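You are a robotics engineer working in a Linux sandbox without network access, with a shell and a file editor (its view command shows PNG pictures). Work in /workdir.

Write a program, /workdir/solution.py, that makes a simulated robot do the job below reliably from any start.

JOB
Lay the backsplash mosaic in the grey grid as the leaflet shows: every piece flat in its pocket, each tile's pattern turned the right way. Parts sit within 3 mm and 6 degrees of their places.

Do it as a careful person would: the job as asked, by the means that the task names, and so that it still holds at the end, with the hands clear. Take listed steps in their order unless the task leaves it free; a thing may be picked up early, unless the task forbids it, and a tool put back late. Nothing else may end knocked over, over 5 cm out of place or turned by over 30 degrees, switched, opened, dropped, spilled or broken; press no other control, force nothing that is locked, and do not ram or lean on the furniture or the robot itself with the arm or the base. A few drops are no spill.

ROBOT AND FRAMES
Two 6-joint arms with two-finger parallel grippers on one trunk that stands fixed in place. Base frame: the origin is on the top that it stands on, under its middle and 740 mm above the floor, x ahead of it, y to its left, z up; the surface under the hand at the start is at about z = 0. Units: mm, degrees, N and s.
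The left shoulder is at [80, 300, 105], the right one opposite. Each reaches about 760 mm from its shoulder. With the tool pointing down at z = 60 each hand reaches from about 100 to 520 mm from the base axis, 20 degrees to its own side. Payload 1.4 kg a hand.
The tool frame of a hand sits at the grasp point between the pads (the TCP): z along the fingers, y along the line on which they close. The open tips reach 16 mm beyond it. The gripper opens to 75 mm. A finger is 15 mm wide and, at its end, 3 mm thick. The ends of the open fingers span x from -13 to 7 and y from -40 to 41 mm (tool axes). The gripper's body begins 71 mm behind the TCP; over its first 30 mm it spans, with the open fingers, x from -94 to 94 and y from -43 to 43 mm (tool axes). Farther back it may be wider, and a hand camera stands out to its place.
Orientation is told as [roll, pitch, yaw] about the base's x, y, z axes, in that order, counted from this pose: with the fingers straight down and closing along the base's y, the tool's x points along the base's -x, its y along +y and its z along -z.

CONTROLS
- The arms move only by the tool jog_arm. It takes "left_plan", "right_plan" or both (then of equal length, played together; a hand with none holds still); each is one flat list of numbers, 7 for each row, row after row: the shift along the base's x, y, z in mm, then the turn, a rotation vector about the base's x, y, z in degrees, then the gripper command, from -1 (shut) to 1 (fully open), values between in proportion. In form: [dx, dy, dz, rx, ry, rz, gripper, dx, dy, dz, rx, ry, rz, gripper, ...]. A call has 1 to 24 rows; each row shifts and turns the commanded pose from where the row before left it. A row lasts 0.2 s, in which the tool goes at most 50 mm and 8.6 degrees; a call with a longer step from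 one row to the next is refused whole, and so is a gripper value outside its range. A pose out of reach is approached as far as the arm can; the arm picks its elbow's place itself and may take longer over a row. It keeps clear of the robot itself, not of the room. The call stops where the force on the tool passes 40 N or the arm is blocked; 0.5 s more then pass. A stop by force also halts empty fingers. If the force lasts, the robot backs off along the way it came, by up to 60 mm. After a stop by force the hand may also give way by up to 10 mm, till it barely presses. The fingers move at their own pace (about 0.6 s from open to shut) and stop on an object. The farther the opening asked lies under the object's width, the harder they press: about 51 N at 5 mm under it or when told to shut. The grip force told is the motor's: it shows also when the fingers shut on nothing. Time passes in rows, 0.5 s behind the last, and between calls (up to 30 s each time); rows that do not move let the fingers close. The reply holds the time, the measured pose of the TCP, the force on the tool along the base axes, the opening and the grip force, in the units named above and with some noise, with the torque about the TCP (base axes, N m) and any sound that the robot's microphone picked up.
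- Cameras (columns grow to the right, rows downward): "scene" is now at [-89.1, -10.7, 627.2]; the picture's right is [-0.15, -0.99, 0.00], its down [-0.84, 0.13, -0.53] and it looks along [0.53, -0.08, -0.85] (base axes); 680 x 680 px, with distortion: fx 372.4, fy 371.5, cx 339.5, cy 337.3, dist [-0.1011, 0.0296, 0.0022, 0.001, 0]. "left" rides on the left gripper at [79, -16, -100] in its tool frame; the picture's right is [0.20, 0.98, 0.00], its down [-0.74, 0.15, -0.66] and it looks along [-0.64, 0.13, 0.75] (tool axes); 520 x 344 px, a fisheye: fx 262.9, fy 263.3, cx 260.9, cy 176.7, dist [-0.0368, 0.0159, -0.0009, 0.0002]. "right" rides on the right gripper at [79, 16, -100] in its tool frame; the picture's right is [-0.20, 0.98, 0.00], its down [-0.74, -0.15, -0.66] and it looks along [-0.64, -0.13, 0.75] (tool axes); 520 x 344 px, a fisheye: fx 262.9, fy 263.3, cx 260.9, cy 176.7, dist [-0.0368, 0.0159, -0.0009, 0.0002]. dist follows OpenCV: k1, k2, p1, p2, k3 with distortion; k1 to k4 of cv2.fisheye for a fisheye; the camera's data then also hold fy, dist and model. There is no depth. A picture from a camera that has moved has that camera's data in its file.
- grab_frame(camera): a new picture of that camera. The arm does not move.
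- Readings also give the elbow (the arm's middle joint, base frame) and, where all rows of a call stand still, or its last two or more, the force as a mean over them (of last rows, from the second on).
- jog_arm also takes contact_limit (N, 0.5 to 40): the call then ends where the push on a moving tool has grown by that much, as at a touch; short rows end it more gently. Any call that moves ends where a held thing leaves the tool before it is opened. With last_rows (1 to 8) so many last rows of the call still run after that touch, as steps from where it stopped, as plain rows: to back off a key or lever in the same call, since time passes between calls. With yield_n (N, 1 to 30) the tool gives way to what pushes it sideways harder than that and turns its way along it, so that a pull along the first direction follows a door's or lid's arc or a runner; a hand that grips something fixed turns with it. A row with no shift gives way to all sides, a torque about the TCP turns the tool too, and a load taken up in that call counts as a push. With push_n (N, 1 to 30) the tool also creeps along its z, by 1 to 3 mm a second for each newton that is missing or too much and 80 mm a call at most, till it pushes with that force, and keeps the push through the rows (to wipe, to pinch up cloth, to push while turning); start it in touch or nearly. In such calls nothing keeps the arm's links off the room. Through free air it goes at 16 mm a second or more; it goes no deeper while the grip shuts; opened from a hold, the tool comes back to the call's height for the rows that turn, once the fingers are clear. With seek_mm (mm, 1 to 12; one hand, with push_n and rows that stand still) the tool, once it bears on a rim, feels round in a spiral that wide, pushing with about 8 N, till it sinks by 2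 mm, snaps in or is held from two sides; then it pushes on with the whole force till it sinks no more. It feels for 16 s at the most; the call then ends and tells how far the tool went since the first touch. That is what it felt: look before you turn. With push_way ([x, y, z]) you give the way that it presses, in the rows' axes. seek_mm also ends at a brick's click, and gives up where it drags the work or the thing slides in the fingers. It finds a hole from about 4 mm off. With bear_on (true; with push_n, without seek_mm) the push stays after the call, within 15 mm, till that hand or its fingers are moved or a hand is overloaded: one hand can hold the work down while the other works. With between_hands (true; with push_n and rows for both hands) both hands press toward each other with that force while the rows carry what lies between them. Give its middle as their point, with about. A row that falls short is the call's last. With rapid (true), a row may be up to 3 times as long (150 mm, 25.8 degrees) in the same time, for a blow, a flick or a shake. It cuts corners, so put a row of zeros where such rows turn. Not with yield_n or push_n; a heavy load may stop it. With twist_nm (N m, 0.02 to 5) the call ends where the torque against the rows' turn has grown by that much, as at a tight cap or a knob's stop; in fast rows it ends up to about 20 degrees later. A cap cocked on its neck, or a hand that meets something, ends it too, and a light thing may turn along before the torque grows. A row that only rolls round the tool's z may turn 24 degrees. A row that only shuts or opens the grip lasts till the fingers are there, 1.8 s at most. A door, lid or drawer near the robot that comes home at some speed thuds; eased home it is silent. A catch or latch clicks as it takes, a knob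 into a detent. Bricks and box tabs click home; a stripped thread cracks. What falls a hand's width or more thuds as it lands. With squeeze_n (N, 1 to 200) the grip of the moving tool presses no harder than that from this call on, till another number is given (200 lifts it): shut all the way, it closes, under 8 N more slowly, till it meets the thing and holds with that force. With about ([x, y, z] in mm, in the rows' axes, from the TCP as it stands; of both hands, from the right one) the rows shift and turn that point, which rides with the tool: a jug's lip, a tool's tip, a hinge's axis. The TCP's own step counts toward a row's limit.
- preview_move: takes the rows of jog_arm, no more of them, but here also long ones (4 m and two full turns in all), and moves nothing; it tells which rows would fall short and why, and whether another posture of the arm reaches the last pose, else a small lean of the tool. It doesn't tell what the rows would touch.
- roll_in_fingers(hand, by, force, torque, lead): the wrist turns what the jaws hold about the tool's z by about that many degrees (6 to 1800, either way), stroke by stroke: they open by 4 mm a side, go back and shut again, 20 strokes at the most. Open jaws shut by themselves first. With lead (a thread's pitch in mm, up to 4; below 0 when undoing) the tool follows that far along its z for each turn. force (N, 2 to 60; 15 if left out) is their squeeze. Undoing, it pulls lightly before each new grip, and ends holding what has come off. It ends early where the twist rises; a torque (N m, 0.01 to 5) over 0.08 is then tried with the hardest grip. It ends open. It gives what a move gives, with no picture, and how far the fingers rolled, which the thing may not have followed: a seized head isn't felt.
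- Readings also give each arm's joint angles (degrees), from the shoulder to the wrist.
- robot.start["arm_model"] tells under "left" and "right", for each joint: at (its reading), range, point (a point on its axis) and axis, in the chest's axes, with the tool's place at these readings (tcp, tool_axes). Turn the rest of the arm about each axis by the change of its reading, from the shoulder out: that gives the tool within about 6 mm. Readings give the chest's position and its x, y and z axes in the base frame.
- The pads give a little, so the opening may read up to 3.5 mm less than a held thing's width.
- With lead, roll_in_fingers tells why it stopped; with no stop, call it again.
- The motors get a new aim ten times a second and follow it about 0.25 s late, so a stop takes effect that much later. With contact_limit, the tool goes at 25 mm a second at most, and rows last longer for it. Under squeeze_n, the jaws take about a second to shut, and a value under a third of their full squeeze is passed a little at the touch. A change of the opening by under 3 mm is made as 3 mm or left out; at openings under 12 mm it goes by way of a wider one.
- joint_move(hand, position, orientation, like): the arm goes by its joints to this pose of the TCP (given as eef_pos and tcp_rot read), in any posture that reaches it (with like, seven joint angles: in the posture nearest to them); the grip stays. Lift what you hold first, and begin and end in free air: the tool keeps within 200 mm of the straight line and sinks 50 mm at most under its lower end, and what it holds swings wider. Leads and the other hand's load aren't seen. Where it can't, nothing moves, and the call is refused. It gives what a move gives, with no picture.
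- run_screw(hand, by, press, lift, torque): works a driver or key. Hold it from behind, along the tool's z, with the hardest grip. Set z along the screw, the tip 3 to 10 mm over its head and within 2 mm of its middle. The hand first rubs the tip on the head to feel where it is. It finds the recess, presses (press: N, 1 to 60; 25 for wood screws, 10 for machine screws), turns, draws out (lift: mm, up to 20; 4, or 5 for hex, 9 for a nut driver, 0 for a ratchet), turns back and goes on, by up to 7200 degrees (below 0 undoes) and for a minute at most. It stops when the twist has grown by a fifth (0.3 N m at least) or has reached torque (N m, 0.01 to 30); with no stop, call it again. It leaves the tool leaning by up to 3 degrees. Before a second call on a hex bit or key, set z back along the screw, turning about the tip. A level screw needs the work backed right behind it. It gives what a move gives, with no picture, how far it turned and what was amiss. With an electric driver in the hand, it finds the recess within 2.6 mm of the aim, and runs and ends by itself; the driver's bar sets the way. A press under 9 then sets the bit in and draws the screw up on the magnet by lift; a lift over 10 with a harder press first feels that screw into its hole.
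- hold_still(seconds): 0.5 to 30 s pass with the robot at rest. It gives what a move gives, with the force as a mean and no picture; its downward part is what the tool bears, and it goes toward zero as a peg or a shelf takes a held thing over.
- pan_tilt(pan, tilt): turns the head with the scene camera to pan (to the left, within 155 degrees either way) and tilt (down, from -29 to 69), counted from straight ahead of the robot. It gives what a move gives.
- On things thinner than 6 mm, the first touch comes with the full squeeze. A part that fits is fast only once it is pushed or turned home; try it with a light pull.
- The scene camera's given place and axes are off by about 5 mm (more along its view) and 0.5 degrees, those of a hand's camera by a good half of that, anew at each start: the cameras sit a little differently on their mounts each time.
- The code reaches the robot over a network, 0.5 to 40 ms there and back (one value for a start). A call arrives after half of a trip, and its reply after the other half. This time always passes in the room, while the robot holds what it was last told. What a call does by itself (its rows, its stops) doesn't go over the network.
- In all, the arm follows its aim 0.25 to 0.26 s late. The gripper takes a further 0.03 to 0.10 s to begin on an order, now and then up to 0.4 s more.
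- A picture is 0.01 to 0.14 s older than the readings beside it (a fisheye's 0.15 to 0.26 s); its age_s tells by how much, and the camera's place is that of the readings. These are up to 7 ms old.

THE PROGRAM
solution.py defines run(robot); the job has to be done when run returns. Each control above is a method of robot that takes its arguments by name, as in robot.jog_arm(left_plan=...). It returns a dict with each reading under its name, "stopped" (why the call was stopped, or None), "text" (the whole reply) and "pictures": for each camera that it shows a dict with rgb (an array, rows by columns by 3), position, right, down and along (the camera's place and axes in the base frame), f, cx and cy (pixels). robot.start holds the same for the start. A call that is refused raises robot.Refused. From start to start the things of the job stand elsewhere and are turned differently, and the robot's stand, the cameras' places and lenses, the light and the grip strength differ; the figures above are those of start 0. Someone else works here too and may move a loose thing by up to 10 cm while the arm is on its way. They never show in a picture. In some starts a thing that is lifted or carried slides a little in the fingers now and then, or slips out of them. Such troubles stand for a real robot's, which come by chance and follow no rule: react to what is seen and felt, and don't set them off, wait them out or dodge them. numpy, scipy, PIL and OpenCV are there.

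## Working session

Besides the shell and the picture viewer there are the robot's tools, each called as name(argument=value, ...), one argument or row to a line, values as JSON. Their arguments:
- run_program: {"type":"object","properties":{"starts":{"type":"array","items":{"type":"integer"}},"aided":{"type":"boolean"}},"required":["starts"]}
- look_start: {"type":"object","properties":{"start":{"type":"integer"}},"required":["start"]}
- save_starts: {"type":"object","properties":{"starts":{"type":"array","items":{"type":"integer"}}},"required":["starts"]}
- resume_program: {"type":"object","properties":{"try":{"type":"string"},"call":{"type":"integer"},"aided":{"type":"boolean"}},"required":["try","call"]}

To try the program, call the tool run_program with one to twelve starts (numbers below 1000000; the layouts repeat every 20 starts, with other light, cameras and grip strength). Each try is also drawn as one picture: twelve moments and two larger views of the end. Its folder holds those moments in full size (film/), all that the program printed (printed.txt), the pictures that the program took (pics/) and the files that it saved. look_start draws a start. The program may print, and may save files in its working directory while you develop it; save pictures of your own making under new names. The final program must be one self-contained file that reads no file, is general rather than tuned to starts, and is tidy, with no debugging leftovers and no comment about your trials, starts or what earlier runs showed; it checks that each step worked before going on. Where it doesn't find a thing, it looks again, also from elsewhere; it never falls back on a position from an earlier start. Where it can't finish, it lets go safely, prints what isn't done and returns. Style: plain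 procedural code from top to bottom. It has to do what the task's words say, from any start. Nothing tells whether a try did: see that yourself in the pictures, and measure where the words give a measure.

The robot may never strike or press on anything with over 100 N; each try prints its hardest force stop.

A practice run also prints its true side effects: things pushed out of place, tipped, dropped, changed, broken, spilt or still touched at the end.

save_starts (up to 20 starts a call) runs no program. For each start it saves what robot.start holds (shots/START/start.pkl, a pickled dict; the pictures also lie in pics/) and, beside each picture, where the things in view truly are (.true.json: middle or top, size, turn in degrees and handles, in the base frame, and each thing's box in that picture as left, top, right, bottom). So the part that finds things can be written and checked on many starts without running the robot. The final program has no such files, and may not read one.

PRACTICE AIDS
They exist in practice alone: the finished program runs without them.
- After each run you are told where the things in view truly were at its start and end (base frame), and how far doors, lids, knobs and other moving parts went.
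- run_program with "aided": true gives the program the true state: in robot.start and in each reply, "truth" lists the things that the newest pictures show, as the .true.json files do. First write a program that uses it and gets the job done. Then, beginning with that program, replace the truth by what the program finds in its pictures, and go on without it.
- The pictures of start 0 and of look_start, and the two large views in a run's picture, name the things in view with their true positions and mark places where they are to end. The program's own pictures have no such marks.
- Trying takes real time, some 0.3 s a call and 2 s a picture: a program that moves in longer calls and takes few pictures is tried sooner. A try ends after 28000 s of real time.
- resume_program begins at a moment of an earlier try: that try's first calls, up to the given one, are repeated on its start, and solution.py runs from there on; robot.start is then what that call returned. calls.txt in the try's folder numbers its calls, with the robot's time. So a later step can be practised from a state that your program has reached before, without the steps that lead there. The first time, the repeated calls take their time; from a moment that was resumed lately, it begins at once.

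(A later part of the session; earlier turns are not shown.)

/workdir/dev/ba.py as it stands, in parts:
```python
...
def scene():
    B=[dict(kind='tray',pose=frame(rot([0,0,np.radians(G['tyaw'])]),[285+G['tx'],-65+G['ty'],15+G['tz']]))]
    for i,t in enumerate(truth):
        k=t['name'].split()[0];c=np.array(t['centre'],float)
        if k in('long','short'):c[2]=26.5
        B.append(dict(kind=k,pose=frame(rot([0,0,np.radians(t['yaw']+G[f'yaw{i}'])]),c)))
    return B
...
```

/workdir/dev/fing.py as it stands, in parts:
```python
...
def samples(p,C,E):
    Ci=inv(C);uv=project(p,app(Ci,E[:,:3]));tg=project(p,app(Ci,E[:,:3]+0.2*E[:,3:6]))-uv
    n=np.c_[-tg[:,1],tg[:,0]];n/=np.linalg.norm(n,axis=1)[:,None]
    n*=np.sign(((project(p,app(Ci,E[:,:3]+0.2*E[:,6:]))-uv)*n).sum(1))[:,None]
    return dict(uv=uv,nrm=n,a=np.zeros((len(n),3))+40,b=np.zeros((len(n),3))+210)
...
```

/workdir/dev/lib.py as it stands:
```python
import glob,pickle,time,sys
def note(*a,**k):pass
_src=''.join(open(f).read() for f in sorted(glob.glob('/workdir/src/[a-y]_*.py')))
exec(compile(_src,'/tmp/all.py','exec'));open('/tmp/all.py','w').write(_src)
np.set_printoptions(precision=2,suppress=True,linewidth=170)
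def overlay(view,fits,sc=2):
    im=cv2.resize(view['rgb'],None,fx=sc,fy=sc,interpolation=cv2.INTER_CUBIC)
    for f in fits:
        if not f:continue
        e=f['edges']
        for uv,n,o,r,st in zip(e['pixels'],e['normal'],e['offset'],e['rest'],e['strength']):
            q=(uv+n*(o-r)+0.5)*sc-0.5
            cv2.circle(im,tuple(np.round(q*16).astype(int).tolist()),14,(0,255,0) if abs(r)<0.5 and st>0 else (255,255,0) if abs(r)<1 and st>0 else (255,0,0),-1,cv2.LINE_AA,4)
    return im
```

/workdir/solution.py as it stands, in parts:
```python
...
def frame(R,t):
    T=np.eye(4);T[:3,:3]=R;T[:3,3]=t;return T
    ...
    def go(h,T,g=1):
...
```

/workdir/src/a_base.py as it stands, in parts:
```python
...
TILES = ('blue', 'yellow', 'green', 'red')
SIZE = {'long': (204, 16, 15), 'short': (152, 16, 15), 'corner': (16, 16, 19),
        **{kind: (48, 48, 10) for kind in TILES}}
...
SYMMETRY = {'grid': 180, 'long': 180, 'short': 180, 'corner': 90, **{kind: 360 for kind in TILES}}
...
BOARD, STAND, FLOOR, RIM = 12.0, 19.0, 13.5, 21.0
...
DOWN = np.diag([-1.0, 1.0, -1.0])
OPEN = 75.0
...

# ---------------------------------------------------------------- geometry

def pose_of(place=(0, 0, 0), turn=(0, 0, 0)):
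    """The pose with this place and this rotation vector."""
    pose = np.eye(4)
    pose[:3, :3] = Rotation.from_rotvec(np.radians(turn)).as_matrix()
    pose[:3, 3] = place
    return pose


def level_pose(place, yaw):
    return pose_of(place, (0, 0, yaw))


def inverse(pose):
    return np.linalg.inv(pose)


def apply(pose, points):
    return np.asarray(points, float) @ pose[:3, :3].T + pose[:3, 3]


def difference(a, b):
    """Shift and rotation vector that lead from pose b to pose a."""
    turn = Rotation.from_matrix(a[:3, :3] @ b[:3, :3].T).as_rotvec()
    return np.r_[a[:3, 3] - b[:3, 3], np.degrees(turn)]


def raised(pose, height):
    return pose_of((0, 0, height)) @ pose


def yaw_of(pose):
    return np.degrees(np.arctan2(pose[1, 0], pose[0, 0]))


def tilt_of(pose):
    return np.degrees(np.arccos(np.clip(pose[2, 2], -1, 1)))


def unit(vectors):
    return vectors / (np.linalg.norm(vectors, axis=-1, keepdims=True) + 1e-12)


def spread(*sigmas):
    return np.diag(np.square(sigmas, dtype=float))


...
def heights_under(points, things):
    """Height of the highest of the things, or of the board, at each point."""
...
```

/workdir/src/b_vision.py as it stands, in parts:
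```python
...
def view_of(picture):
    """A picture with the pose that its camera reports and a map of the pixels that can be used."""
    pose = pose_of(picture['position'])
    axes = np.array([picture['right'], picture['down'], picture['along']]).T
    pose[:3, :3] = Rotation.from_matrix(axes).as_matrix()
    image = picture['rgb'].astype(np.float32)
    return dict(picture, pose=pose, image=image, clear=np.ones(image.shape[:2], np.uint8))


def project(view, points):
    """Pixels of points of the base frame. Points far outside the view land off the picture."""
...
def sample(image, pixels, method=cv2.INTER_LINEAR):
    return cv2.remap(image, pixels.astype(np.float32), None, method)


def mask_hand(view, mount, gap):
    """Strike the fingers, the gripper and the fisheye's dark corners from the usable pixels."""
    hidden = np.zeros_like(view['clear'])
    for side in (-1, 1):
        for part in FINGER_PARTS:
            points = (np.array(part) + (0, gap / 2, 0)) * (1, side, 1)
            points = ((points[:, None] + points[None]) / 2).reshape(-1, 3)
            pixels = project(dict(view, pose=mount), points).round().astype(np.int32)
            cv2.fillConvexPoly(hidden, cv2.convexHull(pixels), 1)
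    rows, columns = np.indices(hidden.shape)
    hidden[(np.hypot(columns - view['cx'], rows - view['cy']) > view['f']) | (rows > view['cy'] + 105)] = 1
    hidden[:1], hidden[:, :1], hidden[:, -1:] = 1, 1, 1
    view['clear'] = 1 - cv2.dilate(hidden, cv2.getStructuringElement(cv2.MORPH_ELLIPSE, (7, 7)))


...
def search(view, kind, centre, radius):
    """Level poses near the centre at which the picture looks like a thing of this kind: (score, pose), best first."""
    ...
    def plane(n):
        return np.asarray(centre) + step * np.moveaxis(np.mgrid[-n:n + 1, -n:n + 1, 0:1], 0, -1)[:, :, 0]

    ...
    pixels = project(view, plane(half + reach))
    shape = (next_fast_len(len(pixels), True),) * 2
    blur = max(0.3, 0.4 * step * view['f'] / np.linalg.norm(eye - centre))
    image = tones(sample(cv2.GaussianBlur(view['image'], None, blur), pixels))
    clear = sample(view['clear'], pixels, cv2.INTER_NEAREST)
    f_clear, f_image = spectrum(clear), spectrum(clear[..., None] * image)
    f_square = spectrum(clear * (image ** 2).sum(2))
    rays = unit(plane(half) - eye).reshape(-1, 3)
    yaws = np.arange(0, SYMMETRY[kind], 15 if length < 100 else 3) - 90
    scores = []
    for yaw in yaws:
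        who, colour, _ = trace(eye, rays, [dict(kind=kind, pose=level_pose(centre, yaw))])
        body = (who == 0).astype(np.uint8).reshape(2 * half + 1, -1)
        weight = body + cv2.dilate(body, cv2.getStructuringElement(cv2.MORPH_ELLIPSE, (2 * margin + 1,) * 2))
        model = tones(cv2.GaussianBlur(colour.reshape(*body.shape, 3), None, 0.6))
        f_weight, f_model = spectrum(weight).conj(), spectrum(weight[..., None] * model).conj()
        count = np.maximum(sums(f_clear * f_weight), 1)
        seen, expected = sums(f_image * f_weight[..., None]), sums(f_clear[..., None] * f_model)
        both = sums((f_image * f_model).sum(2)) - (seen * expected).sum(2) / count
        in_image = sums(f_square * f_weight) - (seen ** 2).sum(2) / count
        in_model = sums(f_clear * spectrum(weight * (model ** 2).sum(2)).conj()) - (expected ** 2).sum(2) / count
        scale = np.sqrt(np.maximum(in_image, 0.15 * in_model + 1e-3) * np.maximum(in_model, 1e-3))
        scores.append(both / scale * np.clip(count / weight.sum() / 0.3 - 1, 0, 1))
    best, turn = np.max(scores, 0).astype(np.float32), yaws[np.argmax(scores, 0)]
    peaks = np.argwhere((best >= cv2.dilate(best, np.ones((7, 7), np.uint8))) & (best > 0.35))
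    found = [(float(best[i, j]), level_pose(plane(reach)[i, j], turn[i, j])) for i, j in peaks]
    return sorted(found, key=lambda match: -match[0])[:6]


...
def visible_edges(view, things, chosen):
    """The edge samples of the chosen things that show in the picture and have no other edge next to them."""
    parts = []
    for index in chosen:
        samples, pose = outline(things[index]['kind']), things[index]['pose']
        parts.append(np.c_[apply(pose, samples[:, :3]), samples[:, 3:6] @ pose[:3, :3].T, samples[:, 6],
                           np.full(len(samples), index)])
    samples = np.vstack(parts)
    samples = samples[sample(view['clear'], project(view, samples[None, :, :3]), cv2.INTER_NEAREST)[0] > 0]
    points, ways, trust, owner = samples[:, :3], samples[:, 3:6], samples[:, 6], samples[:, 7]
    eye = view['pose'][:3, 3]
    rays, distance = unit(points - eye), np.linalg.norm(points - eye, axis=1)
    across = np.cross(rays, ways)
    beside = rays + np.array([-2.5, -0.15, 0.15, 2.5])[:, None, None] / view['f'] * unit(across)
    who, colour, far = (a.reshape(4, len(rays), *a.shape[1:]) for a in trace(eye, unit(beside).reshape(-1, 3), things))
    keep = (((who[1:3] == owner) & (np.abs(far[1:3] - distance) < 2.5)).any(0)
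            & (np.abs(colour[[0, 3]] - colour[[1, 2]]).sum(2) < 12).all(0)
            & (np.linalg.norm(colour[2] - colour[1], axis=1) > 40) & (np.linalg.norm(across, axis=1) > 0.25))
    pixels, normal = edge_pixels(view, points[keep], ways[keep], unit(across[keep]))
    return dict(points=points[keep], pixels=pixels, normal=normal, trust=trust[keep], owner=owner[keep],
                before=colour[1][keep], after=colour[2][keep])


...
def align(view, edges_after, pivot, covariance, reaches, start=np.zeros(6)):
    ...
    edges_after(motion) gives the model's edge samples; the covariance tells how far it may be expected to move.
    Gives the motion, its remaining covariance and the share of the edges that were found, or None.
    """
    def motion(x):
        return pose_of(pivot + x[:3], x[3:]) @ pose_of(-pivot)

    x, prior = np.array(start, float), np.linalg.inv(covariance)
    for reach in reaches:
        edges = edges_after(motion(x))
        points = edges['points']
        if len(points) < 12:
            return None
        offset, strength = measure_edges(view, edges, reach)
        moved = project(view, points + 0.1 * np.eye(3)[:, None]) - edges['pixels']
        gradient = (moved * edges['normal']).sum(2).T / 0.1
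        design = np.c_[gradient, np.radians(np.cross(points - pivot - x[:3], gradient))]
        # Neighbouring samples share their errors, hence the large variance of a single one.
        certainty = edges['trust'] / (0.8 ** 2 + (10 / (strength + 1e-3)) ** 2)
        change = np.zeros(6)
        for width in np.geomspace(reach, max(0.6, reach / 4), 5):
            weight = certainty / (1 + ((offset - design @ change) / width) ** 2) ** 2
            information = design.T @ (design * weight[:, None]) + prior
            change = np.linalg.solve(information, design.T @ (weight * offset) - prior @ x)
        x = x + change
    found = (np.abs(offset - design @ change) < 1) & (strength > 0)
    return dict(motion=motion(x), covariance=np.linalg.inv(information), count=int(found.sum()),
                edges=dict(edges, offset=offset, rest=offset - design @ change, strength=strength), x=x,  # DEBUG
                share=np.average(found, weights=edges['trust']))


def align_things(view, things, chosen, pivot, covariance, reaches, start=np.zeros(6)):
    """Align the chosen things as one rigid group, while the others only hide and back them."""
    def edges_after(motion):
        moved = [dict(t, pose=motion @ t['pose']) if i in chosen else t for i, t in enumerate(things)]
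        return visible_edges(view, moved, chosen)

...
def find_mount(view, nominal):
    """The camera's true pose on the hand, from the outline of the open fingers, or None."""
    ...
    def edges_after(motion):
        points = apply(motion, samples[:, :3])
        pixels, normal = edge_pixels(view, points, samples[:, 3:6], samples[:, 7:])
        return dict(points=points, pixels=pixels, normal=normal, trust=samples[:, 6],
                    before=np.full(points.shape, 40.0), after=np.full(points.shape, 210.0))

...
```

```bash
cd /workdir && python3 - <<'EOF'
s=open('src/b_vision.py').read()
s=s.replace("""    yaws = np.arange(0, SYMMETRY[kind], 15 if length < 100 else 3) - 90
""","""    yaws = np.arange(0, SYMMETRY[kind], 15 if length < 100 else 3) - 90
    # A strip is told from one of the other length by its ends.
    stress = 1 + 3 * (kind in STRIPS) * (np.linalg.norm(plane(half) - centre, axis=2) > length / 2 - 20)
""")
s=s.replace("""        weight = body + cv2.dilate(body, cv2.getStructuringElement(cv2.MORPH_ELLIPSE, (2 * margin + 1,) * 2))
""","""        weight = stress * (body + cv2.dilate(body, disc(margin)))
""")
s=s.replace("cv2.getStructuringElement(cv2.MORPH_ELLIPSE, (7, 7))","disc(3)").replace("np.ones((7, 7), np.uint8)","disc(3)")
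s=s.replace("""def mask_hand(""","""def disc(radius):
    return cv2.getStructuringElement(cv2.MORPH_ELLIPSE, (2 * radius + 1, 2 * radius + 1))


def mask_hand(""")
s=s.replace("""apply(pose, samples[:, :3]), samples[:, 3:6] @ pose[:3, :3].T, samples[:, 6],
                           np.full(len(samples), index)])""","""apply(pose, samples[:, :3]), samples[:, 3:6] @ pose[:3, :3].T,
                           samples[:, 6] * (0.3 if index and len(chosen) > 1 else 1), np.full(len(samples), index)])""")
s=s.replace("""    samples = samples[sample(view['clear'], project(view, samples[None, :, :3]), cv2.INTER_NEAREST)[0] > 0]
""","""    samples = samples[sample(view['clear'], project(view, samples[None, :, :3]), cv2.INTER_NEAREST)[0] > 0]
    if len(samples) == 0:
        return dict(points=samples)
""")
open('src/b_vision.py','w').write(s)
s=open('src/a_base.py').read()
s=s.replace("""SIZE = {""","""STRIPS = ('long', 'short')
SIZE = {""",1)
s=s.replace("""

# ---------------------------------------------------------------- geometry""","""HAND_CORNERS = [(x, side * y, z) for side in (-1, 1)
                for x, y, z in ((94, 43, -71), (-94, 43, -71), (105, 40, -115), (-94, 43, -101), (0, 60, -45))]
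TIP = (-0.4, 0, 16)
JOINTS = [0, 1, 3, 4, 5, 6]

# The leaflet leans behind the grid: distance of its foot from the grid's middle, and its run per height.
LEAFLET_FOOT, LEAFLET_SLOPE = 190, 0.57


# ---------------------------------------------------------------- geometry""")
s=s.replace("""def raised(""","""def motion_about(pivot, change):
    \"\"\"The motion that shifts the pivot by change[:3] and turns about it by change[3:].\"\"\"
    motion = pose_of(turn=change[3:])
    motion[:3, 3] = pivot + change[:3] - motion[:3, :3] @ pivot
    return motion


def raised(""")
s=s.replace("""def unit(""","""def wrapped(angle, period=360):
    return (angle + period / 2) % period - period / 2


def unit(""")
s=s.replace("""def pose_of(place""","""def pose_with_axes(place, axes):
    return pose_of(place, Rotation.from_matrix(np.transpose(axes)).as_rotvec(degrees=True))


def pose_of(place""")
s=s.replace('''def pose_with_axes(place, axes):
    return pose_of(place, Rotation.from_matrix(np.transpose(axes)).as_rotvec(degrees=True))


''','').replace("""def level_pose(""",'''def pose_with_axes(place, axes):
    return pose_of(place, Rotation.from_matrix(np.transpose(axes)).as_rotvec(degrees=True))


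def level_pose(''')
open('src/a_base.py','w').write(s)
s=open('src/b_vision.py').read()
s=s.replace("""    pose = pose_of(picture['position'])
    axes = np.array([picture['right'], picture['down'], picture['along']]).T
    pose[:3, :3] = Rotation.from_matrix(axes).as_matrix()
""","""    pose = pose_with_axes(picture['position'], [picture['right'], picture['down'], picture['along']])
""")
s=s.replace("""    def motion(x):
        return pose_of(pivot + x[:3], x[3:]) @ pose_of(-pivot)

""","").replace("edges_after(motion(x))","edges_after(motion_about(pivot, x))").replace("motion=motion(x)","motion=motion_about(pivot, x)")
open('src/b_vision.py','w').write(s)
EOF
cat > src/c_arm.py <<'EOF'
# ---------------------------------------------------------------- the arms

def make_arm(start, name):
    """An arm's state. Its errors are: 7 links by 6, sag and slack of 6 joints, and 6 that hold only locally."""
    model, chest = start['arm_model'][name], np.array(start['chest position'])
    home = pose_with_axes(chest + model['tcp'], model['tool_axes'])
    axes = unit(np.array(model['axis'])[JOINTS])
    sigmas = np.r_[8, 8, 8, 1.5, 1.5, 1.5, np.tile([2, 2, 2, 1.5, 1.5, 1.5], 6), [1] * 6, [0.06] * 6, [0] * 6]
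    arm = dict(name=name, side=1 if name == 'left' else -1, home=home, axes=axes,
               points=np.vstack([chest + np.array(model['point'])[JOINTS], home[:3, 3]]),
               at=np.array(model['at'])[JOINTS], limits=np.array(model['range'])[JOINTS],
               senses=np.sign([axes[0, 2], -axes[5] @ home[:3, 2]]), covariance=spread(*sigmas),
               play=np.zeros(6), way=np.zeros(6), lag=np.array([0.05, 0.25, 0.05, 0.35, 0.4, 0.45]),
               opening=OPEN, held=None, mount=None, parked=False)
    arm['limits'][2, 0] += 12
    set_errors(arm, np.r_[np.zeros(48), [0.08] * 6, np.zeros(6)])
    take_readings(arm, start)
    arm['aim'] = arm['q_seen'] = arm['q']
    return arm


def set_errors(arm, errors):
    links = errors[:42].reshape(7, 6) + np.outer(np.arange(7) == 6, errors[54:])
    arm['errors'], arm['links'] = errors, [motion_about(p, e) for p, e in zip(arm['points'], links)]


def chain(arm, q, links=(np.eye(4),) * 7):
    """The tool's pose at these joint angles, and how it changes with the joints and with the links' errors."""
    turns = Rotation.from_rotvec(arm['axes'] * np.radians(q - arm['at'])[:, None]).as_matrix()
    joints = np.tile(np.eye(4), (6, 1, 1))
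    joints[:, :3, :3] = turns
    joints[:, :3, 3] = arm['points'][:6] - np.einsum('kij,kj->ki', turns, arm['points'][:6])
    frames = [links[0]]
    for joint, link in zip(joints, links[1:]):
        frames.append(frames[-1] @ joint @ link)
    pose, frames = frames[-1] @ arm['home'], np.array(frames)
    axes = frames[:, :3, :3].transpose(0, 2, 1)
    levers = pose[:3, 3] - np.einsum('kij,kj->ki', frames[:, :3, :3], arm['points']) - frames[:, :3, 3]
    by_links = np.zeros((7, 6, 6))
    by_links[:, :3, :3] = by_links[:, 3:, 3:] = axes
    by_links[:, 3:, :3] = np.radians(np.cross(axes, levers[:, None]))
    by_joints = np.einsum('kij,ki->jk', by_links[:6, 3:], arm['axes'])
    return pose, by_joints, by_links.reshape(42, 6).T


def true_chain(arm, q, play=np.zeros(6)):
    """Like chain, for the arm as calibrated; the last part is how the pose changes with all the errors."""
    load, errors = chain(arm, q)[1][2] / 5, arm['errors']
    pose, by_joints, by_links = chain(arm, q + errors[42:48] * load - errors[48:54] * play, arm['links'])
    return pose, by_joints, np.c_[by_links, by_joints * load, -by_joints * play, by_links[:, 36:]]


def tool_pose(arm):
    return true_chain(arm, arm['q'], arm['play'])[0]


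def solve(arm, goal, q=None, model=true_chain):
    """The joint angles for a pose of the tool, or None."""
    if q is None:
        x, y = goal[:2, 3] - arm['points'][0, :2]
        bearing = np.degrees(np.arctan2(y, x))
        roll = wrapped(np.degrees(np.arctan2(-goal[0, 1], goal[1, 1])) - bearing)
        q = np.array([bearing * arm['senses'][0], 25, 80, 70, 90, roll * arm['senses'][1]])
    for _ in range(15):
        pose, by_joints, _ = model(arm, q)
        error = difference(goal, pose)
        if np.abs(error).max() < 0.01:
            return q
        step = np.linalg.solve(by_joints.T @ by_joints + 1e-4 * np.eye(6), by_joints.T @ error)
        q = q + step * min(1, 25 / np.abs(step).max())
    return None


def take_readings(arm, reply):
    """Note where the arm stands. The pose is told more finely than the joint angles, so they are taken from it."""
    name = arm['name']
    pose = pose_of(reply[name + '_eef_pos'])
    pose[:3, :3] = Rotation.from_euler('xyz', reply[name + '_tcp_rot'], degrees=True).as_matrix() @ DOWN
    coarse = np.array(reply[name + '_joint angles'])[JOINTS]
    fine = solve(arm, pose, coarse, chain)
    arm['q'], arm['gap'] = coarse if fine is None else fine, reply[name + '_finger_gap']


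def rows_through(arm, aims):
    """The rows of a jog that lead from the arm's present aim through these joint angles."""
    poses = [chain(arm, q)[0] for q in [arm['aim']] + list(aims)]
    grip = 2 * arm['opening'] / OPEN - 1
    return [[*map(float, difference(b, a)), float(grip)] for a, b in zip(poses, poses[1:])]


def jog(job, arm, aims, rest):
    """Command these joint angles and rest for some rows. False if the arm was stopped or fell short."""
    aims, passed = list(aims) + [aims[-1]] * rest, [arm['q']]
    for first in range(0, len(aims), 24):
        part = aims[first:first + 24]
        reply = job['robot'].jog_arm(**{arm['name'] + '_plan': sum(rows_through(arm, part), [])})
        take_readings(arm, reply)
        arm['aim'], arm['parked'] = part[-1], False
        arrived = not reply['stopped'] and np.abs(arm['aim'] - arm['q']).max() < 4
        if not arrived:
            print('   STOP', reply['stopped'], arm['aim'] - arm['q'], reply['text'][:200])  # DEBUG
            arm['aim'], arm['way'] = arm['q'], np.zeros(6)
            break
    arm['play'] = np.clip(arm['play'] + (arm['q'] - passed[0]) / 0.1, -1, 1)
    arm['force'] = reply[arm['name'] + '_ft_force']  # DEBUG
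    if arm['held']:
        arm['held']['pose'] = tool_pose(arm) @ inverse(arm['held']['grip'])
    return arrived


def corners_of(kind):
    """A piece's four lower corners, in its own frame."""
    return np.array([(i / 2, j / 2, -1) for i in (-1, 1) for j in (-1, 1)]) * SIZE[kind]


def intrusion(job, tool, held=None):
    """How far the hand and its load reach into the room that is kept free before the leaflet."""
    points = np.vstack([HAND_CORNERS, apply(inverse(held['grip']), corners_of(held['kind'])) if held else TIP])
    x, _, z = apply(inverse(job['things'][0]['pose']) @ tool, points).T
    return np.max(x - LEAFLET_SLOPE * z) - LEAFLET_FOOT + 8


def route(job, arm, goal):
    """Joint angles, row by row, that swing the tool round the arm's foot to the goal; None if there are none."""
    here, end, foot = tool_pose(arm), solve(arm, goal), np.r_[arm['points'][0, :2], 0]
    if end is None:
        return None
    swing = (end - arm['q'])[[0, 5]] @ arm['senses']
    rest = difference(pose_of(turn=(0, 0, -swing)) @ goal, here)[3:]
    polar = [np.array([np.arctan2(p[1], p[0]), np.hypot(p[0], p[1]), p[2]]) for p in (here[:3, 3] - foot, goal[:3, 3] - foot)]
    span = max(np.linalg.norm(goal[:3, 3] - here[:3, 3]) / 18, (abs(swing) + np.linalg.norm(rest)) / 5)
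    count, path = int(np.ceil(span + 0.7)), [arm['q']]
    for share in np.arange(1, count) / count:
        share -= 0.07 * np.sin(2 * np.pi * share)
        angle, radius, height = polar[0] + share * (polar[1] - polar[0])
        pose = pose_of(turn=(0, 0, share * swing)) @ pose_of(turn=share * rest) @ here
        pose[:3, 3] = foot + (radius * np.cos(angle), radius * np.sin(angle), height)
        pose[0, 3] -= np.clip(intrusion(job, pose, arm['held']), 0, 12 * min(len(path), count - len(path)))
        q = solve(arm, pose, path[-1])
        path.append(path[-1] + (end - path[-1]) / (count + 1 - len(path)) if q is None else q)
    path = path[1:] + [end]
    return list(np.clip(path, arm['limits'][:, 0] + 1, arm['limits'][:, 1] - 1))


def move(job, arm, goal, opening=None, rest=1):
    """Take the tool to a pose. The aim is set beyond it by what friction and slack hold each joint back."""
    path = route(job, arm, goal)
    if path is None:
        return False
    arm['opening'] = arm['opening'] if opening is None else opening
    travel = path[-1] - arm['q']
    bias = np.clip(arm['aim'] - arm['q'] - arm['way'] * arm['lag'], -1, 1) * np.exp(-np.abs(travel).max() / 40)
    way = np.sign(path[-1] - ([arm['q']] * 3 + path)[-4])
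    lead = bias + way * (arm['lag'] + arm['errors'][48:54])
    arm['way'] = way
    arrived = jog(job, arm, [q + lead for q in path], rest)
    if arrived:
        far = np.abs(path[-1] - ([path[0]] * 3 + path)[-4]) > 0.7
        arm['play'] = np.where(far, way, arm['play'])
        print('      lag', (arm['aim'] - arm['q']) * way, far * 1, 'miss', difference(goal, tool_pose(arm))) if VERBOSE else 0  # DEBUG
    return arrived


def settle(job, arm, goal, within=0.3):
    """Close the last gap to a pose by the readings. The wrist, which sticks most, is moved only if need be."""
    for _ in range(4):
        pose, by_joints, _ = true_chain(arm, arm['q'], arm['play'])
        error = difference(goal, pose)
        print('      settle', error) if VERBOSE else 0  # DEBUG
        if np.abs(error[:3]).max() < within and np.abs(error[3:]).max() < within:
            break
        free = np.abs(np.linalg.solve(by_joints, error)) > (0, 0, 0, 0.25, 0.25, 0.25)
        step = np.zeros(6)
        step[free] = np.linalg.lstsq(by_joints[:, free], error, rcond=None)[0]
        free &= np.abs(step) > 0.025
        way = np.where(free, np.sign(step), arm['way'])
        step += free * (0.7 * arm['lag'] * (way - arm['way']) + arm['errors'][48:54] * (way - arm['play']))
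        arm['way'] = way
        if not jog(job, arm, [arm['aim'] + np.clip(step, -2.5, 2.5)], 3):
            return False
    return True


def set_fingers(job, arm, opening):
    arm['opening'] = opening
    return jog(job, arm, [arm['aim']], 3)


def pointing_down(place, yaw, lean=0):
    """A pose of the tool. With a positive lean the fingers point ahead, to the camera's side."""
    pose = level_pose(place, yaw) @ pose_of(turn=(0, lean, 0))
    pose[:3, :3] = pose[:3, :3] @ DOWN
    return pose


def rise(job, arm, height):
    """Lift the tool straight up to at least this height."""
    here = tool_pose(arm)
    return here[2, 3] > height - 3 or move(job, arm, raised(here, height - here[2, 3]))


def park(job, arm):
    """Swing the arm out to its own side, clear of the work and of the head's view."""
    if not arm['parked']:
        rise(job, arm, 100)
        yaw = 85 * arm['side']
        place = apply(level_pose(arm['points'][0] * (1, 1, 0), yaw), (230, 0, 170))
        arm['parked'] = move(job, arm, pointing_down(place, yaw, -20), OPEN)


def look(job, arm, reaches=(5, 3, 2)):
    """A picture of the hand's camera, after which the arm's calibration is renewed on what shows of the grid."""
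    view = view_of(job['robot'].grab_frame(camera=arm['name'])['pictures'][arm['name']])
    job['shots'] = view['number'] = job.get('shots', 0) + 1  # DEBUG
    mask_hand(view, arm['mount'], arm['gap'])
    view['located'] = recalibrate(job, arm, view, reaches)
    return view


def recalibrate(job, arm, view, reaches, start=np.zeros(6)):
    """One step of a Kalman filter on the arm's errors. Sets the view's pose; False if the grid wasn't made out."""
    kept = np.r_[np.ones(54), [0.9 * np.exp(-np.abs(arm['q'] - arm['q_seen']).max() / 8)] * 6]
    set_errors(arm, arm['errors'] * kept)
    fresh = np.r_[np.zeros(54), [0.7] * 3, [0.15] * 3] * np.sqrt(1 - kept ** 2)
    arm['covariance'], arm['q_seen'] = arm['covariance'] * np.outer(kept, kept) + spread(*fresh), arm['q']
    pose, _, by_errors = true_chain(arm, arm['q'], arm['play'])
    view['pose'], things = pose @ arm['mount'], job['things']
    expected = by_errors @ arm['covariance'] @ by_errors.T
    fixed = [i for i, thing in enumerate(things) if i == 0 or thing['pocket']]
    fit = align_things(view, things, fixed, pose[:3, 3], expected, reaches, start)
    located = bool(fit) and fit['share'] > 0.5 and fit['count'] > 50
    note('grid', view, fit, job, arm)  # DEBUG
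    if located:
        gain = arm['covariance'] @ by_errors.T @ np.linalg.inv(expected)
        arm['covariance'] = arm['covariance'] - gain @ (expected - fit['covariance']) @ gain.T
        for _ in range(3):
            set_errors(arm, arm['errors'] + gain @ difference(inverse(fit['motion']) @ pose, tool_pose(arm)))
        view['pose'] = tool_pose(arm) @ arm['mount']
    if arm['held']:
        arm['held']['pose'] = tool_pose(arm) @ inverse(arm['held']['grip'])
    return located


def calibrate(job, arm):
    """Look at the grid from several sides; find the camera's place on the hand and the arm's errors."""
    grid, side, name = job['things'][0]['pose'], arm['side'], arm['name']
    stations = ((0, 20, 115, 0, -10), (-30, 70, 90, -45, -5), (20, 90, 95, -90, -15), (50, 40, 85, 10, -15),
                (-50, 0, 80, -20, 0), (-10, 60, 100, 40, -5), (0, 100, 110, -60, -20), (-40, 100, 100, 0, -10))
    shots = []
    for x, y, z, yaw, lean in stations:
        place = apply(grid, (x, side * y, 0)) * (1, 1, 0) + (0, 0, z)
        poses = [pointing_down(place + (0, side * out, 0), side * yaw, lean) for out in range(0, 151, 30)]
        poses = [pose for pose in poses if strain(job, arm, pose) < 12]
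        if poses and len(shots) < 6 and move(job, arm, poses[0], OPEN, 4):
            view = view_of(job['robot'].grab_frame(camera=name)['pictures'][name])
            job['shots'] = view['number'] = job.get('shots', 0) + 1  # DEBUG
            shots.append((view, arm['q'], arm['play']))
    if not shots:
        return False
    view, q, _ = shots[0]
    nominal = inverse(chain(arm, q)[0]) @ view['pose']
    steady = dict(view, image=np.median([shot[0]['image'] for shot in shots], axis=0))
    mounts = (find_mount(picture, nominal) for picture in [steady] + [shot[0] for shot in shots])
    arm['mount'] = next((mount for mount in mounts if mount is not None), nominal)
    starts = [np.zeros(6)] + [np.r_[x, y, 0, 0, 0, 0] for x in (-12, 12) for y in (-12, 12)]
    done, now = [], (arm['q'], arm['play'])
    for index in list(range(len(shots))) * 2:
        view, arm['q'], arm['play'] = shots[index]
        mask_hand(view, arm['mount'], OPEN)
        reaches = (40, 30, 20, 10, 5, 3, 2) if not done else (16, 10, 5, 3, 2)
        if index not in done and any(recalibrate(job, arm, view, reaches, start) for start in starts):
            done.append(index)
    arm['q'], arm['play'] = now
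    print('calibrated', name, done, len(shots), difference(arm['mount'], nominal))  # DEBUG
    return len(done) >= 3


def strain(job, arm, tool):
    """How awkward a pose of the tool is for the arm: infinite if it is out of reach or too near the leaflet."""
    q = solve(arm, tool) if intrusion(job, tool) < 0 and np.linalg.norm(tool[:2, 3] - arm['points'][0, :2]) < 600 else None
    if q is None:
        return np.inf
    room = np.minimum(q - arm['limits'][:, 0], arm['limits'][:, 1] - q)
    return np.sum((np.array([10, 10, 30, 6, 10, 10]) / room) ** 2) if room.min() > 3 else np.inf


EOF
cat > src/d_job.py <<'EOF'
# ---------------------------------------------------------------- finding the pieces

def loose(job, kind=None):
    return [t for t in job['things'][1:] if not t['pocket'] and kind in (None, t['kind'])]


def forget(job, pieces):
    job['things'] = [t for t in job['things'] if not any(t is piece for piece in pieces)]


def overlap(a, b):
    """The larger of the shares by which two pieces cover each other, seen from above."""
    def covered(one, other):
        points = np.mgrid[-0.4:0.5:0.2, -0.4:0.5:0.2, 0:1].reshape(3, -1).T * SIZE[one['kind']]
        points = apply(inverse(other['pose']) @ one['pose'], points)
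        return np.mean((np.abs(points[:, :2]) < np.array(SIZE[other['kind']][:2]) / 2 + 3).all(1))

    return max(covered(a, b), covered(b, a))


def head_views(job):
    """Pictures of the head's camera: first as it stands, then turned to other sides."""
    for arm in job['arms']:
        park(job, arm)
    pan, tilt = job['robot'].start['head pan, tilt']
    for turn in (0, -25, 25):
        job['robot'].pan_tilt(pan=pan + turn, tilt=tilt)
        job['robot'].hold_still(seconds=0.5)
        job['shots'] = job.get('shots', 0) + 1  # DEBUG
        yield view_of(job['robot'].grab_frame(camera='scene')['pictures']['scene'])


def find_grid(job):
    for view in head_views(job):
        for score, pose in search(view, 'grid', np.array([300, 0, FLOOR]), 300)[:1]:
            grid = dict(kind='grid', pose=pose, pocket=None)
            fit = align_things(view, [grid], [0], pose[:3, 3], spread(8, 8, 0.01, 0.01, 0.01, 3), (5, 3, 2))
            if score > 0.6 and fit:
                job['things'] = [dict(grid, pose=fit['motion'] @ pose)]
                return True
    return False


def missing(job, kind):
    return sum(p['kind'] == kind for p in job['pockets']) - sum(t['kind'] == kind for t in job['things'])


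def survey(job):
    """Find the loose pieces anew with the head's camera."""
    forget(job, loose(job))
    for view in head_views(job):
        grid, found = job['things'][0]['pose'], []
        for kind in (kind for kind in SIZE if missing(job, kind)):
            top = (BOARD if kind == 'corner' else STAND) + SIZE[kind][2] - FLOOR
            for centre in ((x, y, top) for x in (-90, 90) for y in range(-475, 476, 190)):
                for score, pose in search(view, kind, apply(grid, centre), 95):
                    doubts = sum(k == kind and np.linalg.norm(p - pose[:2, 3]) < 15 for k, p in job['not there'])
                    found.append((score - 0.1 * doubts, dict(kind=kind, pose=pose, pocket=None)))
        for score, piece in sorted(found, key=lambda match: -match[0]):
            if score > 0.6 and missing(job, piece['kind']) and all(overlap(piece, t) < 0.3 for t in job['things'][1:]):
                job['things'].append(piece)
                print('  survey', piece['kind'], round(score, 2), piece['pose'][:2, 3].round(), round(yaw_of(piece['pose'])))  if VERBOSE else 0  # DEBUG
        if not any(missing(job, kind) for kind in SIZE):
            break


def refine(job, view, piece, pose, covariance, reaches):
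    """Align a piece on its edges from this pose on. Gives its pose and the share of its edges that were found."""
    things = [t for t in job['things'] if t is not piece] + [dict(piece, pose=pose)]
    fit = align_things(view, things, [len(things) - 1], pose[:3, 3], covariance, reaches)
    note(piece['kind'], view, fit, job)  # DEBUG
    return (fit['motion'] @ pose, fit['share']) if fit else (pose, 0)


def locate(job, view, piece):
    """Find a loose piece in a picture of the hand, at or near where it was last seen."""
    kind, was = piece['kind'], piece['pose']
    others = [t for t in job['things'][1:] if t is not piece]
    matches = [(score - 0.001 * np.linalg.norm(pose[:3, 3] - was[:3, 3]), pose)
               for score, pose in search(view, kind, was[:3, 3], 110)
               if all(overlap(dict(piece, pose=pose), t) < 0.5 for t in others)]
    for score, pose in sorted(matches, key=lambda match: -match[0])[:2]:
        pose, share = refine(job, view, piece, pose, spread(5, 5, 3, 1, 1, 8), (10, 6, 4, 3, 2))
        print('   locate', kind, round(score, 2), round(share, 2), difference(pose, was))  # DEBUG
        if score > 0.5 and share > 0.55:
            piece['pose'] = pose
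            return True
    return False


# ---------------------------------------------------------------- choosing piece, arm and grip

def grip_of(kind, yaw, lean):
    """The tool's pose in a piece's frame. The tips take only its top, and a strip so that one end stays in view."""
    depth = (4.0 if kind in TILES else 5.5) - 3.2 * abs(np.sin(np.radians(lean)))
    along = SIZE[kind][0] / 2 - 55 if kind in STRIPS else 0
    return pointing_down(apply(level_pose((0, 0, -depth), yaw), (along, 0, 0)), yaw, lean) @ pose_of(-np.array(TIP))


def finger_room(tool, narrow, wide, things):
    """The least height of the fingers above these things while they move between two openings."""
    points = [(x, side * (gap / 2 + out), z) for side in (-1, 1) for gap in np.linspace(narrow, wide, 4)
              for back, thick, z in ((-8, 4.5, 16), (-15, 6, 6)) for x in np.linspace(back, 7, 5) for out in (1, thick)]
    points = apply(tool, points)
    return np.min(points[:, 2] - heights_under(points, things))


def approach_opening(job, piece, tool):
    """The opening with which the fingers pass down beside a piece, or None if others stand too close."""
    width, others = SIZE[piece['kind']][1], [t for t in job['things'] if t is not piece]
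    return next((width + air for air in (14, 8, 4) if finger_room(tool, width, width + air + 2, others) > 0), None)


def release_height(job, piece, tool):
    """How far above this pose the tool has to stay for its fingers to open clear of the neighbours."""
    width, others = SIZE[piece['kind']][1], [t for t in job['things'] if t is not piece]
    return max(0.8, 0.8 - finger_room(tool, width, width + 8, others))


def grip_costs(job, arms, thing, picking):
    """The cost of each grip (arm, lean, yaw) on a loose piece, or on one in its pocket."""
    costs = {}
    for yaw in (0, 180) if thing['kind'] in STRIPS else (0, 90, 180, 270):
        for lean in (0, -7, 7, -14, 14, -22, 22):
            tool = thing['pose'] @ grip_of(thing['kind'], yaw, lean)
            if picking:
                opening = approach_opening(job, thing, tool)
                extra = np.inf if opening is None else 0.5 * (SIZE[thing['kind']][1] + 14 - opening)
            else:
                extra = 0.3 * release_height(job, thing, tool)
            for arm in arms:
                cost = extra + (lean / 10) ** 2
                for height in (0, HOVER):
                    cost += strain(job, arm, raised(tool, height)) if cost < np.inf else 0
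                if cost < np.inf:
                    costs[arm['name'], lean, yaw] = cost
    return costs


def plans_for(job, pocket):
    """Ways to fill a pocket, best first, with the piece that suits it when all of its kind are shared out."""
    kind, arms = pocket['kind'], [arm for arm in job['arms'] if arm['ready']]
    pieces = loose(job, kind)
    pockets = [pocket] + [p for p in job['pockets'] if p['kind'] == kind and not p['piece'] and p is not pocket]
    picks = [grip_costs(job, arms, piece, True) for piece in pieces]
    drops = [grip_costs(job, arms, p, False) for p in pockets]

    def pairings(pick, drop):
        return sorted((a + b, name, lean, yaw, turned - yaw) for (name, lean, yaw), a in pick.items()
                      for (name2, lean2, turned), b in drop.items()
                      if (name, lean) == (name2, lean2) and (turned - yaw) % SYMMETRY[kind] == 0)

    table = [[pairings(pick, drop) for pick in picks] for drop in drops]
    costs = np.array([[min(ways[0][0], 200) if ways else 300 for ways in row] for row in table])
    plans = []
    for index, piece in enumerate(pieces):
        others = np.delete(costs[1:], index, axis=1)
        later = others[linear_sum_assignment(others)].sum() + 5 * piece.get('failures', 0)
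        plans += [dict(cost=cost + later, piece=piece, arm=next(a for a in arms if a['name'] == name),
                       grip=grip_of(kind, yaw, lean), target=pocket['pose'] @ level_pose((0, 0, 0), turn),
                       tag=(name, lean, yaw, turn, round(cost, 1)),  # DEBUG
                       ) for cost, name, lean, yaw, turn in table[0][index][:6]]
    return sorted(plans, key=lambda plan: plan['cost'])


def allowed(job, plan):
    """Ask the robot whether it can stand at the plan's poses without meeting itself."""
    arm, keys = plan['arm'], []
    for pose in (plan['piece']['pose'] @ plan['grip'], plan['target'] @ plan['grip']):
        above, down = solve(arm, raised(pose, HOVER)), solve(arm, pose)
        keys = list(np.linspace(arm['aim'], above, 13)[1:]) + [down]
        text = job['robot'].preview_move(**{arm['name'] + '_plan': sum(rows_through(arm, keys), [])})['text']
        if 'fall short' in text:
            print('   preview', plan['tag'], text[:300])  # DEBUG
            return False
    return True


# ---------------------------------------------------------------- handling a piece

def holds(arm, piece):
    return abs(arm['gap'] + 1.5 - SIZE[piece['kind']][1]) < 4


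def see_in_hand(job, arm, view):
    """Measure how the held piece sits between the fingers. False if it is gone or can't be made out."""
    piece, tool = arm['held'], tool_pose(arm)
    if not holds(arm, piece):
        return False
    axes = np.kron(np.eye(2), tool[:3, :3])
    covariance = axes @ spread(1.5, 0.4, 0.8, 1, 2, 0.7) @ axes.T
    pose, share = refine(job, view, piece, tool @ inverse(piece['taken']), covariance, (6, 4, 2, 2))
    print('   hand', round(share, 2), difference(inverse(tool) @ pose, inverse(piece['taken'])), 'gap', arm['gap'], 'F', arm['force'])  # DEBUG
    if share < 0.5:
        return False
    piece['pose'], piece['grip'] = pose, inverse(pose) @ tool
    return True


def carry_pose(piece, tool):
    """This pose of the tool, raised or lowered so that its load passes over everything on the board."""
    return raised(tool, CARRY - apply(tool @ inverse(piece['grip']), corners_of(piece['kind']))[:, 2].min())


def pick(job, arm, piece, grip):
    """Take a piece and lift it. False if it wasn't where it was thought to be, or didn't come along."""
    was = piece['pose']
    rise(job, arm, was[2, 3] + HOVER - 5)
    if not move(job, arm, raised(was @ grip, HOVER), OPEN, 3):
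        return False
    if not locate(job, look(job, arm), piece):
        job['not there'].append((piece['kind'], was[:2, 3]))
        forget(job, [piece])
        return False
    turn = wrapped(yaw_of(inverse(was) @ piece['pose']), SYMMETRY[piece['kind']])
    piece['pose'] = piece['pose'] @ level_pose((0, 0, 0), turn - yaw_of(inverse(was) @ piece['pose']))
    if np.linalg.norm(piece['pose'][:2, 3] - was[:2, 3]) > 20 or abs(turn) > 10:
        return False
    opening = approach_opening(job, piece, piece['pose'] @ grip)
    if opening is None or not move(job, arm, raised(piece['pose'] @ grip, 14), OPEN, 4):
        return False
    pose, share = refine(job, look(job, arm), piece, piece['pose'], spread(2, 2, 1, 0.7, 0.7, 2), (6, 4, 2, 2))
    print('   close', round(share, 2), difference(pose, piece['pose']), pose[:3, 3], round(tilt_of(pose), 1))  # DEBUG
    if share < 0.5:
        return False
    piece['pose'] = pose
    set_fingers(job, arm, opening)
    if not (move(job, arm, pose @ grip, rest=3) and settle(job, arm, pose @ grip, 0.4)):
        return False
    set_fingers(job, arm, 0)
    if not holds(arm, piece):
        print('   empty', arm['gap'])  # DEBUG
        set_fingers(job, arm, opening)
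        return False
    taken = inverse(pose) @ tool_pose(arm)
    # The pads centre and square the piece.
    askew = inverse(taken)
    squared = pose_of(turn=difference(askew, inverse(grip))[3:] * (0, 1, 0)) @ inverse(grip)
    squared[:3, 3] += difference(askew, inverse(grip))[:3] * (1, 0, 1)
    arm['held'], piece['grip'], piece['taken'] = piece, inverse(squared), inverse(squared)
    return move(job, arm, carry_pose(piece, tool_pose(arm)))


def miss_of(kind, pose, target):
    """How far a piece's lower corners lie from their places in the pocket: along it, across it and above it."""
    return apply(inverse(target) @ pose, corners_of(kind)) - corners_of(kind)


def play_of(kind):
    return np.array([1.4, 1.4] if kind in TILES else [1.4, 2.2] if kind in STRIPS else [2.2, 2.2])


def place(job, arm, target):
    """Lower the held piece into its pocket, steering by the camera, and let go. False if it was lost on the way."""
    piece = arm['held']
    kind = piece['kind']
    if not move(job, arm, carry_pose(piece, target @ piece['grip']), rest=3):
        return False
    if not see_in_hand(job, arm, look(job, arm, (8, 5, 3, 2))):
        return False
    for stage, tolerance in ((19 if kind == 'corner' else 14, 1.0), (4.5, 0.5)):
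        for attempt in range(6):
            lowest = release_height(job, piece, target @ piece['grip'])
            goal = raised(target @ piece['grip'], max(stage, lowest))
            if not ((attempt or move(job, arm, goal, rest=3)) and settle(job, arm, goal)):
                return False
            view = look(job, arm)
            if not see_in_hand(job, arm, view):
                return False
            miss = miss_of(kind, piece['pose'], target)
            print('   servo', stage, view['located'], miss[:, :2].mean(0), np.abs(miss[:, :2]).max(0), miss[:, 2], round(lowest, 1))  # DEBUG
            if (np.abs(miss[:, :2]) / play_of(kind)).max() < tolerance * (1 + 0.1 * attempt):
                break
    if lowest < 3:
        move(job, arm, raised(target @ piece['grip'], lowest), rest=3)
    arm['held'] = None
    set_fingers(job, arm, SIZE[kind][1] + 6)
    return True


def inspect(job, arm, piece, target):
    """Look at a piece that was let go in its pocket. True if it lies flat there."""
    move(job, arm, raised(tool_pose(arm), 10))
    move(job, arm, raised(tool_pose(arm), 12), OPEN, 4)
    piece['pose'] = target
    pose, share = refine(job, look(job, arm), piece, target, spread(2, 2, 1.5, 2, 2, 2), (8, 5, 3, 2, 2))
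    miss = miss_of(piece['kind'], pose, target)
    print('   SEAT', round(share, 2), difference(pose, target), miss[:, 2])  # DEBUG
    piece['pose'] = pose
    return True


def fill(job, pocket):
    """One attempt to fill a pocket."""
    if not loose(job, pocket['kind']) or missing(job, pocket['kind']):
        survey(job)
    plan = next((plan for plan in plans_for(job, pocket)[:12] if allowed(job, plan)), None)
    if plan is None:
        return False
    arm, piece = plan['arm'], plan['piece']
    print(pocket['name'], plan['tag'], piece['pose'][:2, 3].round())  # DEBUG
    for other in job['arms']:
        if other is not arm:
            park(job, other)
    if pick(job, arm, piece, plan['grip']) and place(job, arm, plan['target']):
        if inspect(job, arm, piece, plan['target']):
            piece['pocket'], pocket['piece'] = pocket, piece
            return True
    piece['failures'] = piece.get('failures', 0) + 1
    if arm['held']:
        print('LOST', arm['gap'])  # DEBUG
        raise SystemExit
    return False


HOVER, CARRY = 45, 47


def run(robot):
    job = {'robot': robot, 'arms': [make_arm(robot.start, name) for name in ('left', 'right')], 'not there': [],
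           'things': [dict(kind='grid', pose=pose_of((1000, 0, 0)))]}
    if not find_grid(job):
        print('Not done: the grid was not found.')
        return
    grid = job['things'][0]['pose']
    print('grid', grid[:3, 3], yaw_of(grid))  # DEBUG
    job['pockets'] = [dict(kind=kind, name=f'{kind} piece at ({x}, {y})', piece=None,
                           pose=grid @ level_pose((x, y, SIZE[kind][2]), yaw))
                      for step in STEPS for kind, x, y, yaw in step]
    survey(job)
    for arm in job['arms']:
        arm['ready'] = calibrate(job, arm)
        park(job, arm)
    for pocket in job['pockets'][:LIMIT]:
        for _ in range(4):
            if fill(job, pocket):
                break
    for arm in job['arms']:
        park(job, arm)
EOF
cat > dev/debug_head.py <<'EOF'

import pickle, time, traceback
np.set_printoptions(precision=2, suppress=True, linewidth=190)
NOTES = []
def note(tag, view, fit, job=None, arm=None):
    rec = dict(tag=tag, view={k: v for k, v in view.items() if k not in ('rgb', 'image', 'clear')}, fit=fit)
    if job:
        rec['things'] = [dict(kind=t['kind'], pose=t['pose'], pocket=bool(t.get('pocket'))) for t in job['things']]
    if arm:
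        rec['arm'] = {k: v for k, v in arm.items() if k in ('name', 'q', 'play', 'gap', 'mount', 'errors')}
    if fit:
        rec['fit'] = dict(fit, edges={k: v.astype(np.float32) for k, v in fit['edges'].items() if k in ('pixels', 'normal', 'offset', 'rest', 'strength', 'owner', 'trust')})
    NOTES.append(rec)
    if tag in ('grid', 'mount') and VERBOSE:
        print('     #%d' % view.get('number', -1), tag, fit and (round(float(fit['share']), 2), fit['count'], fit['x']))
_run = run
def run(robot):
    t = time.time(); c = time.process_time()
    try:
        _run(robot)
    except SystemExit:
        pass
    except Exception:
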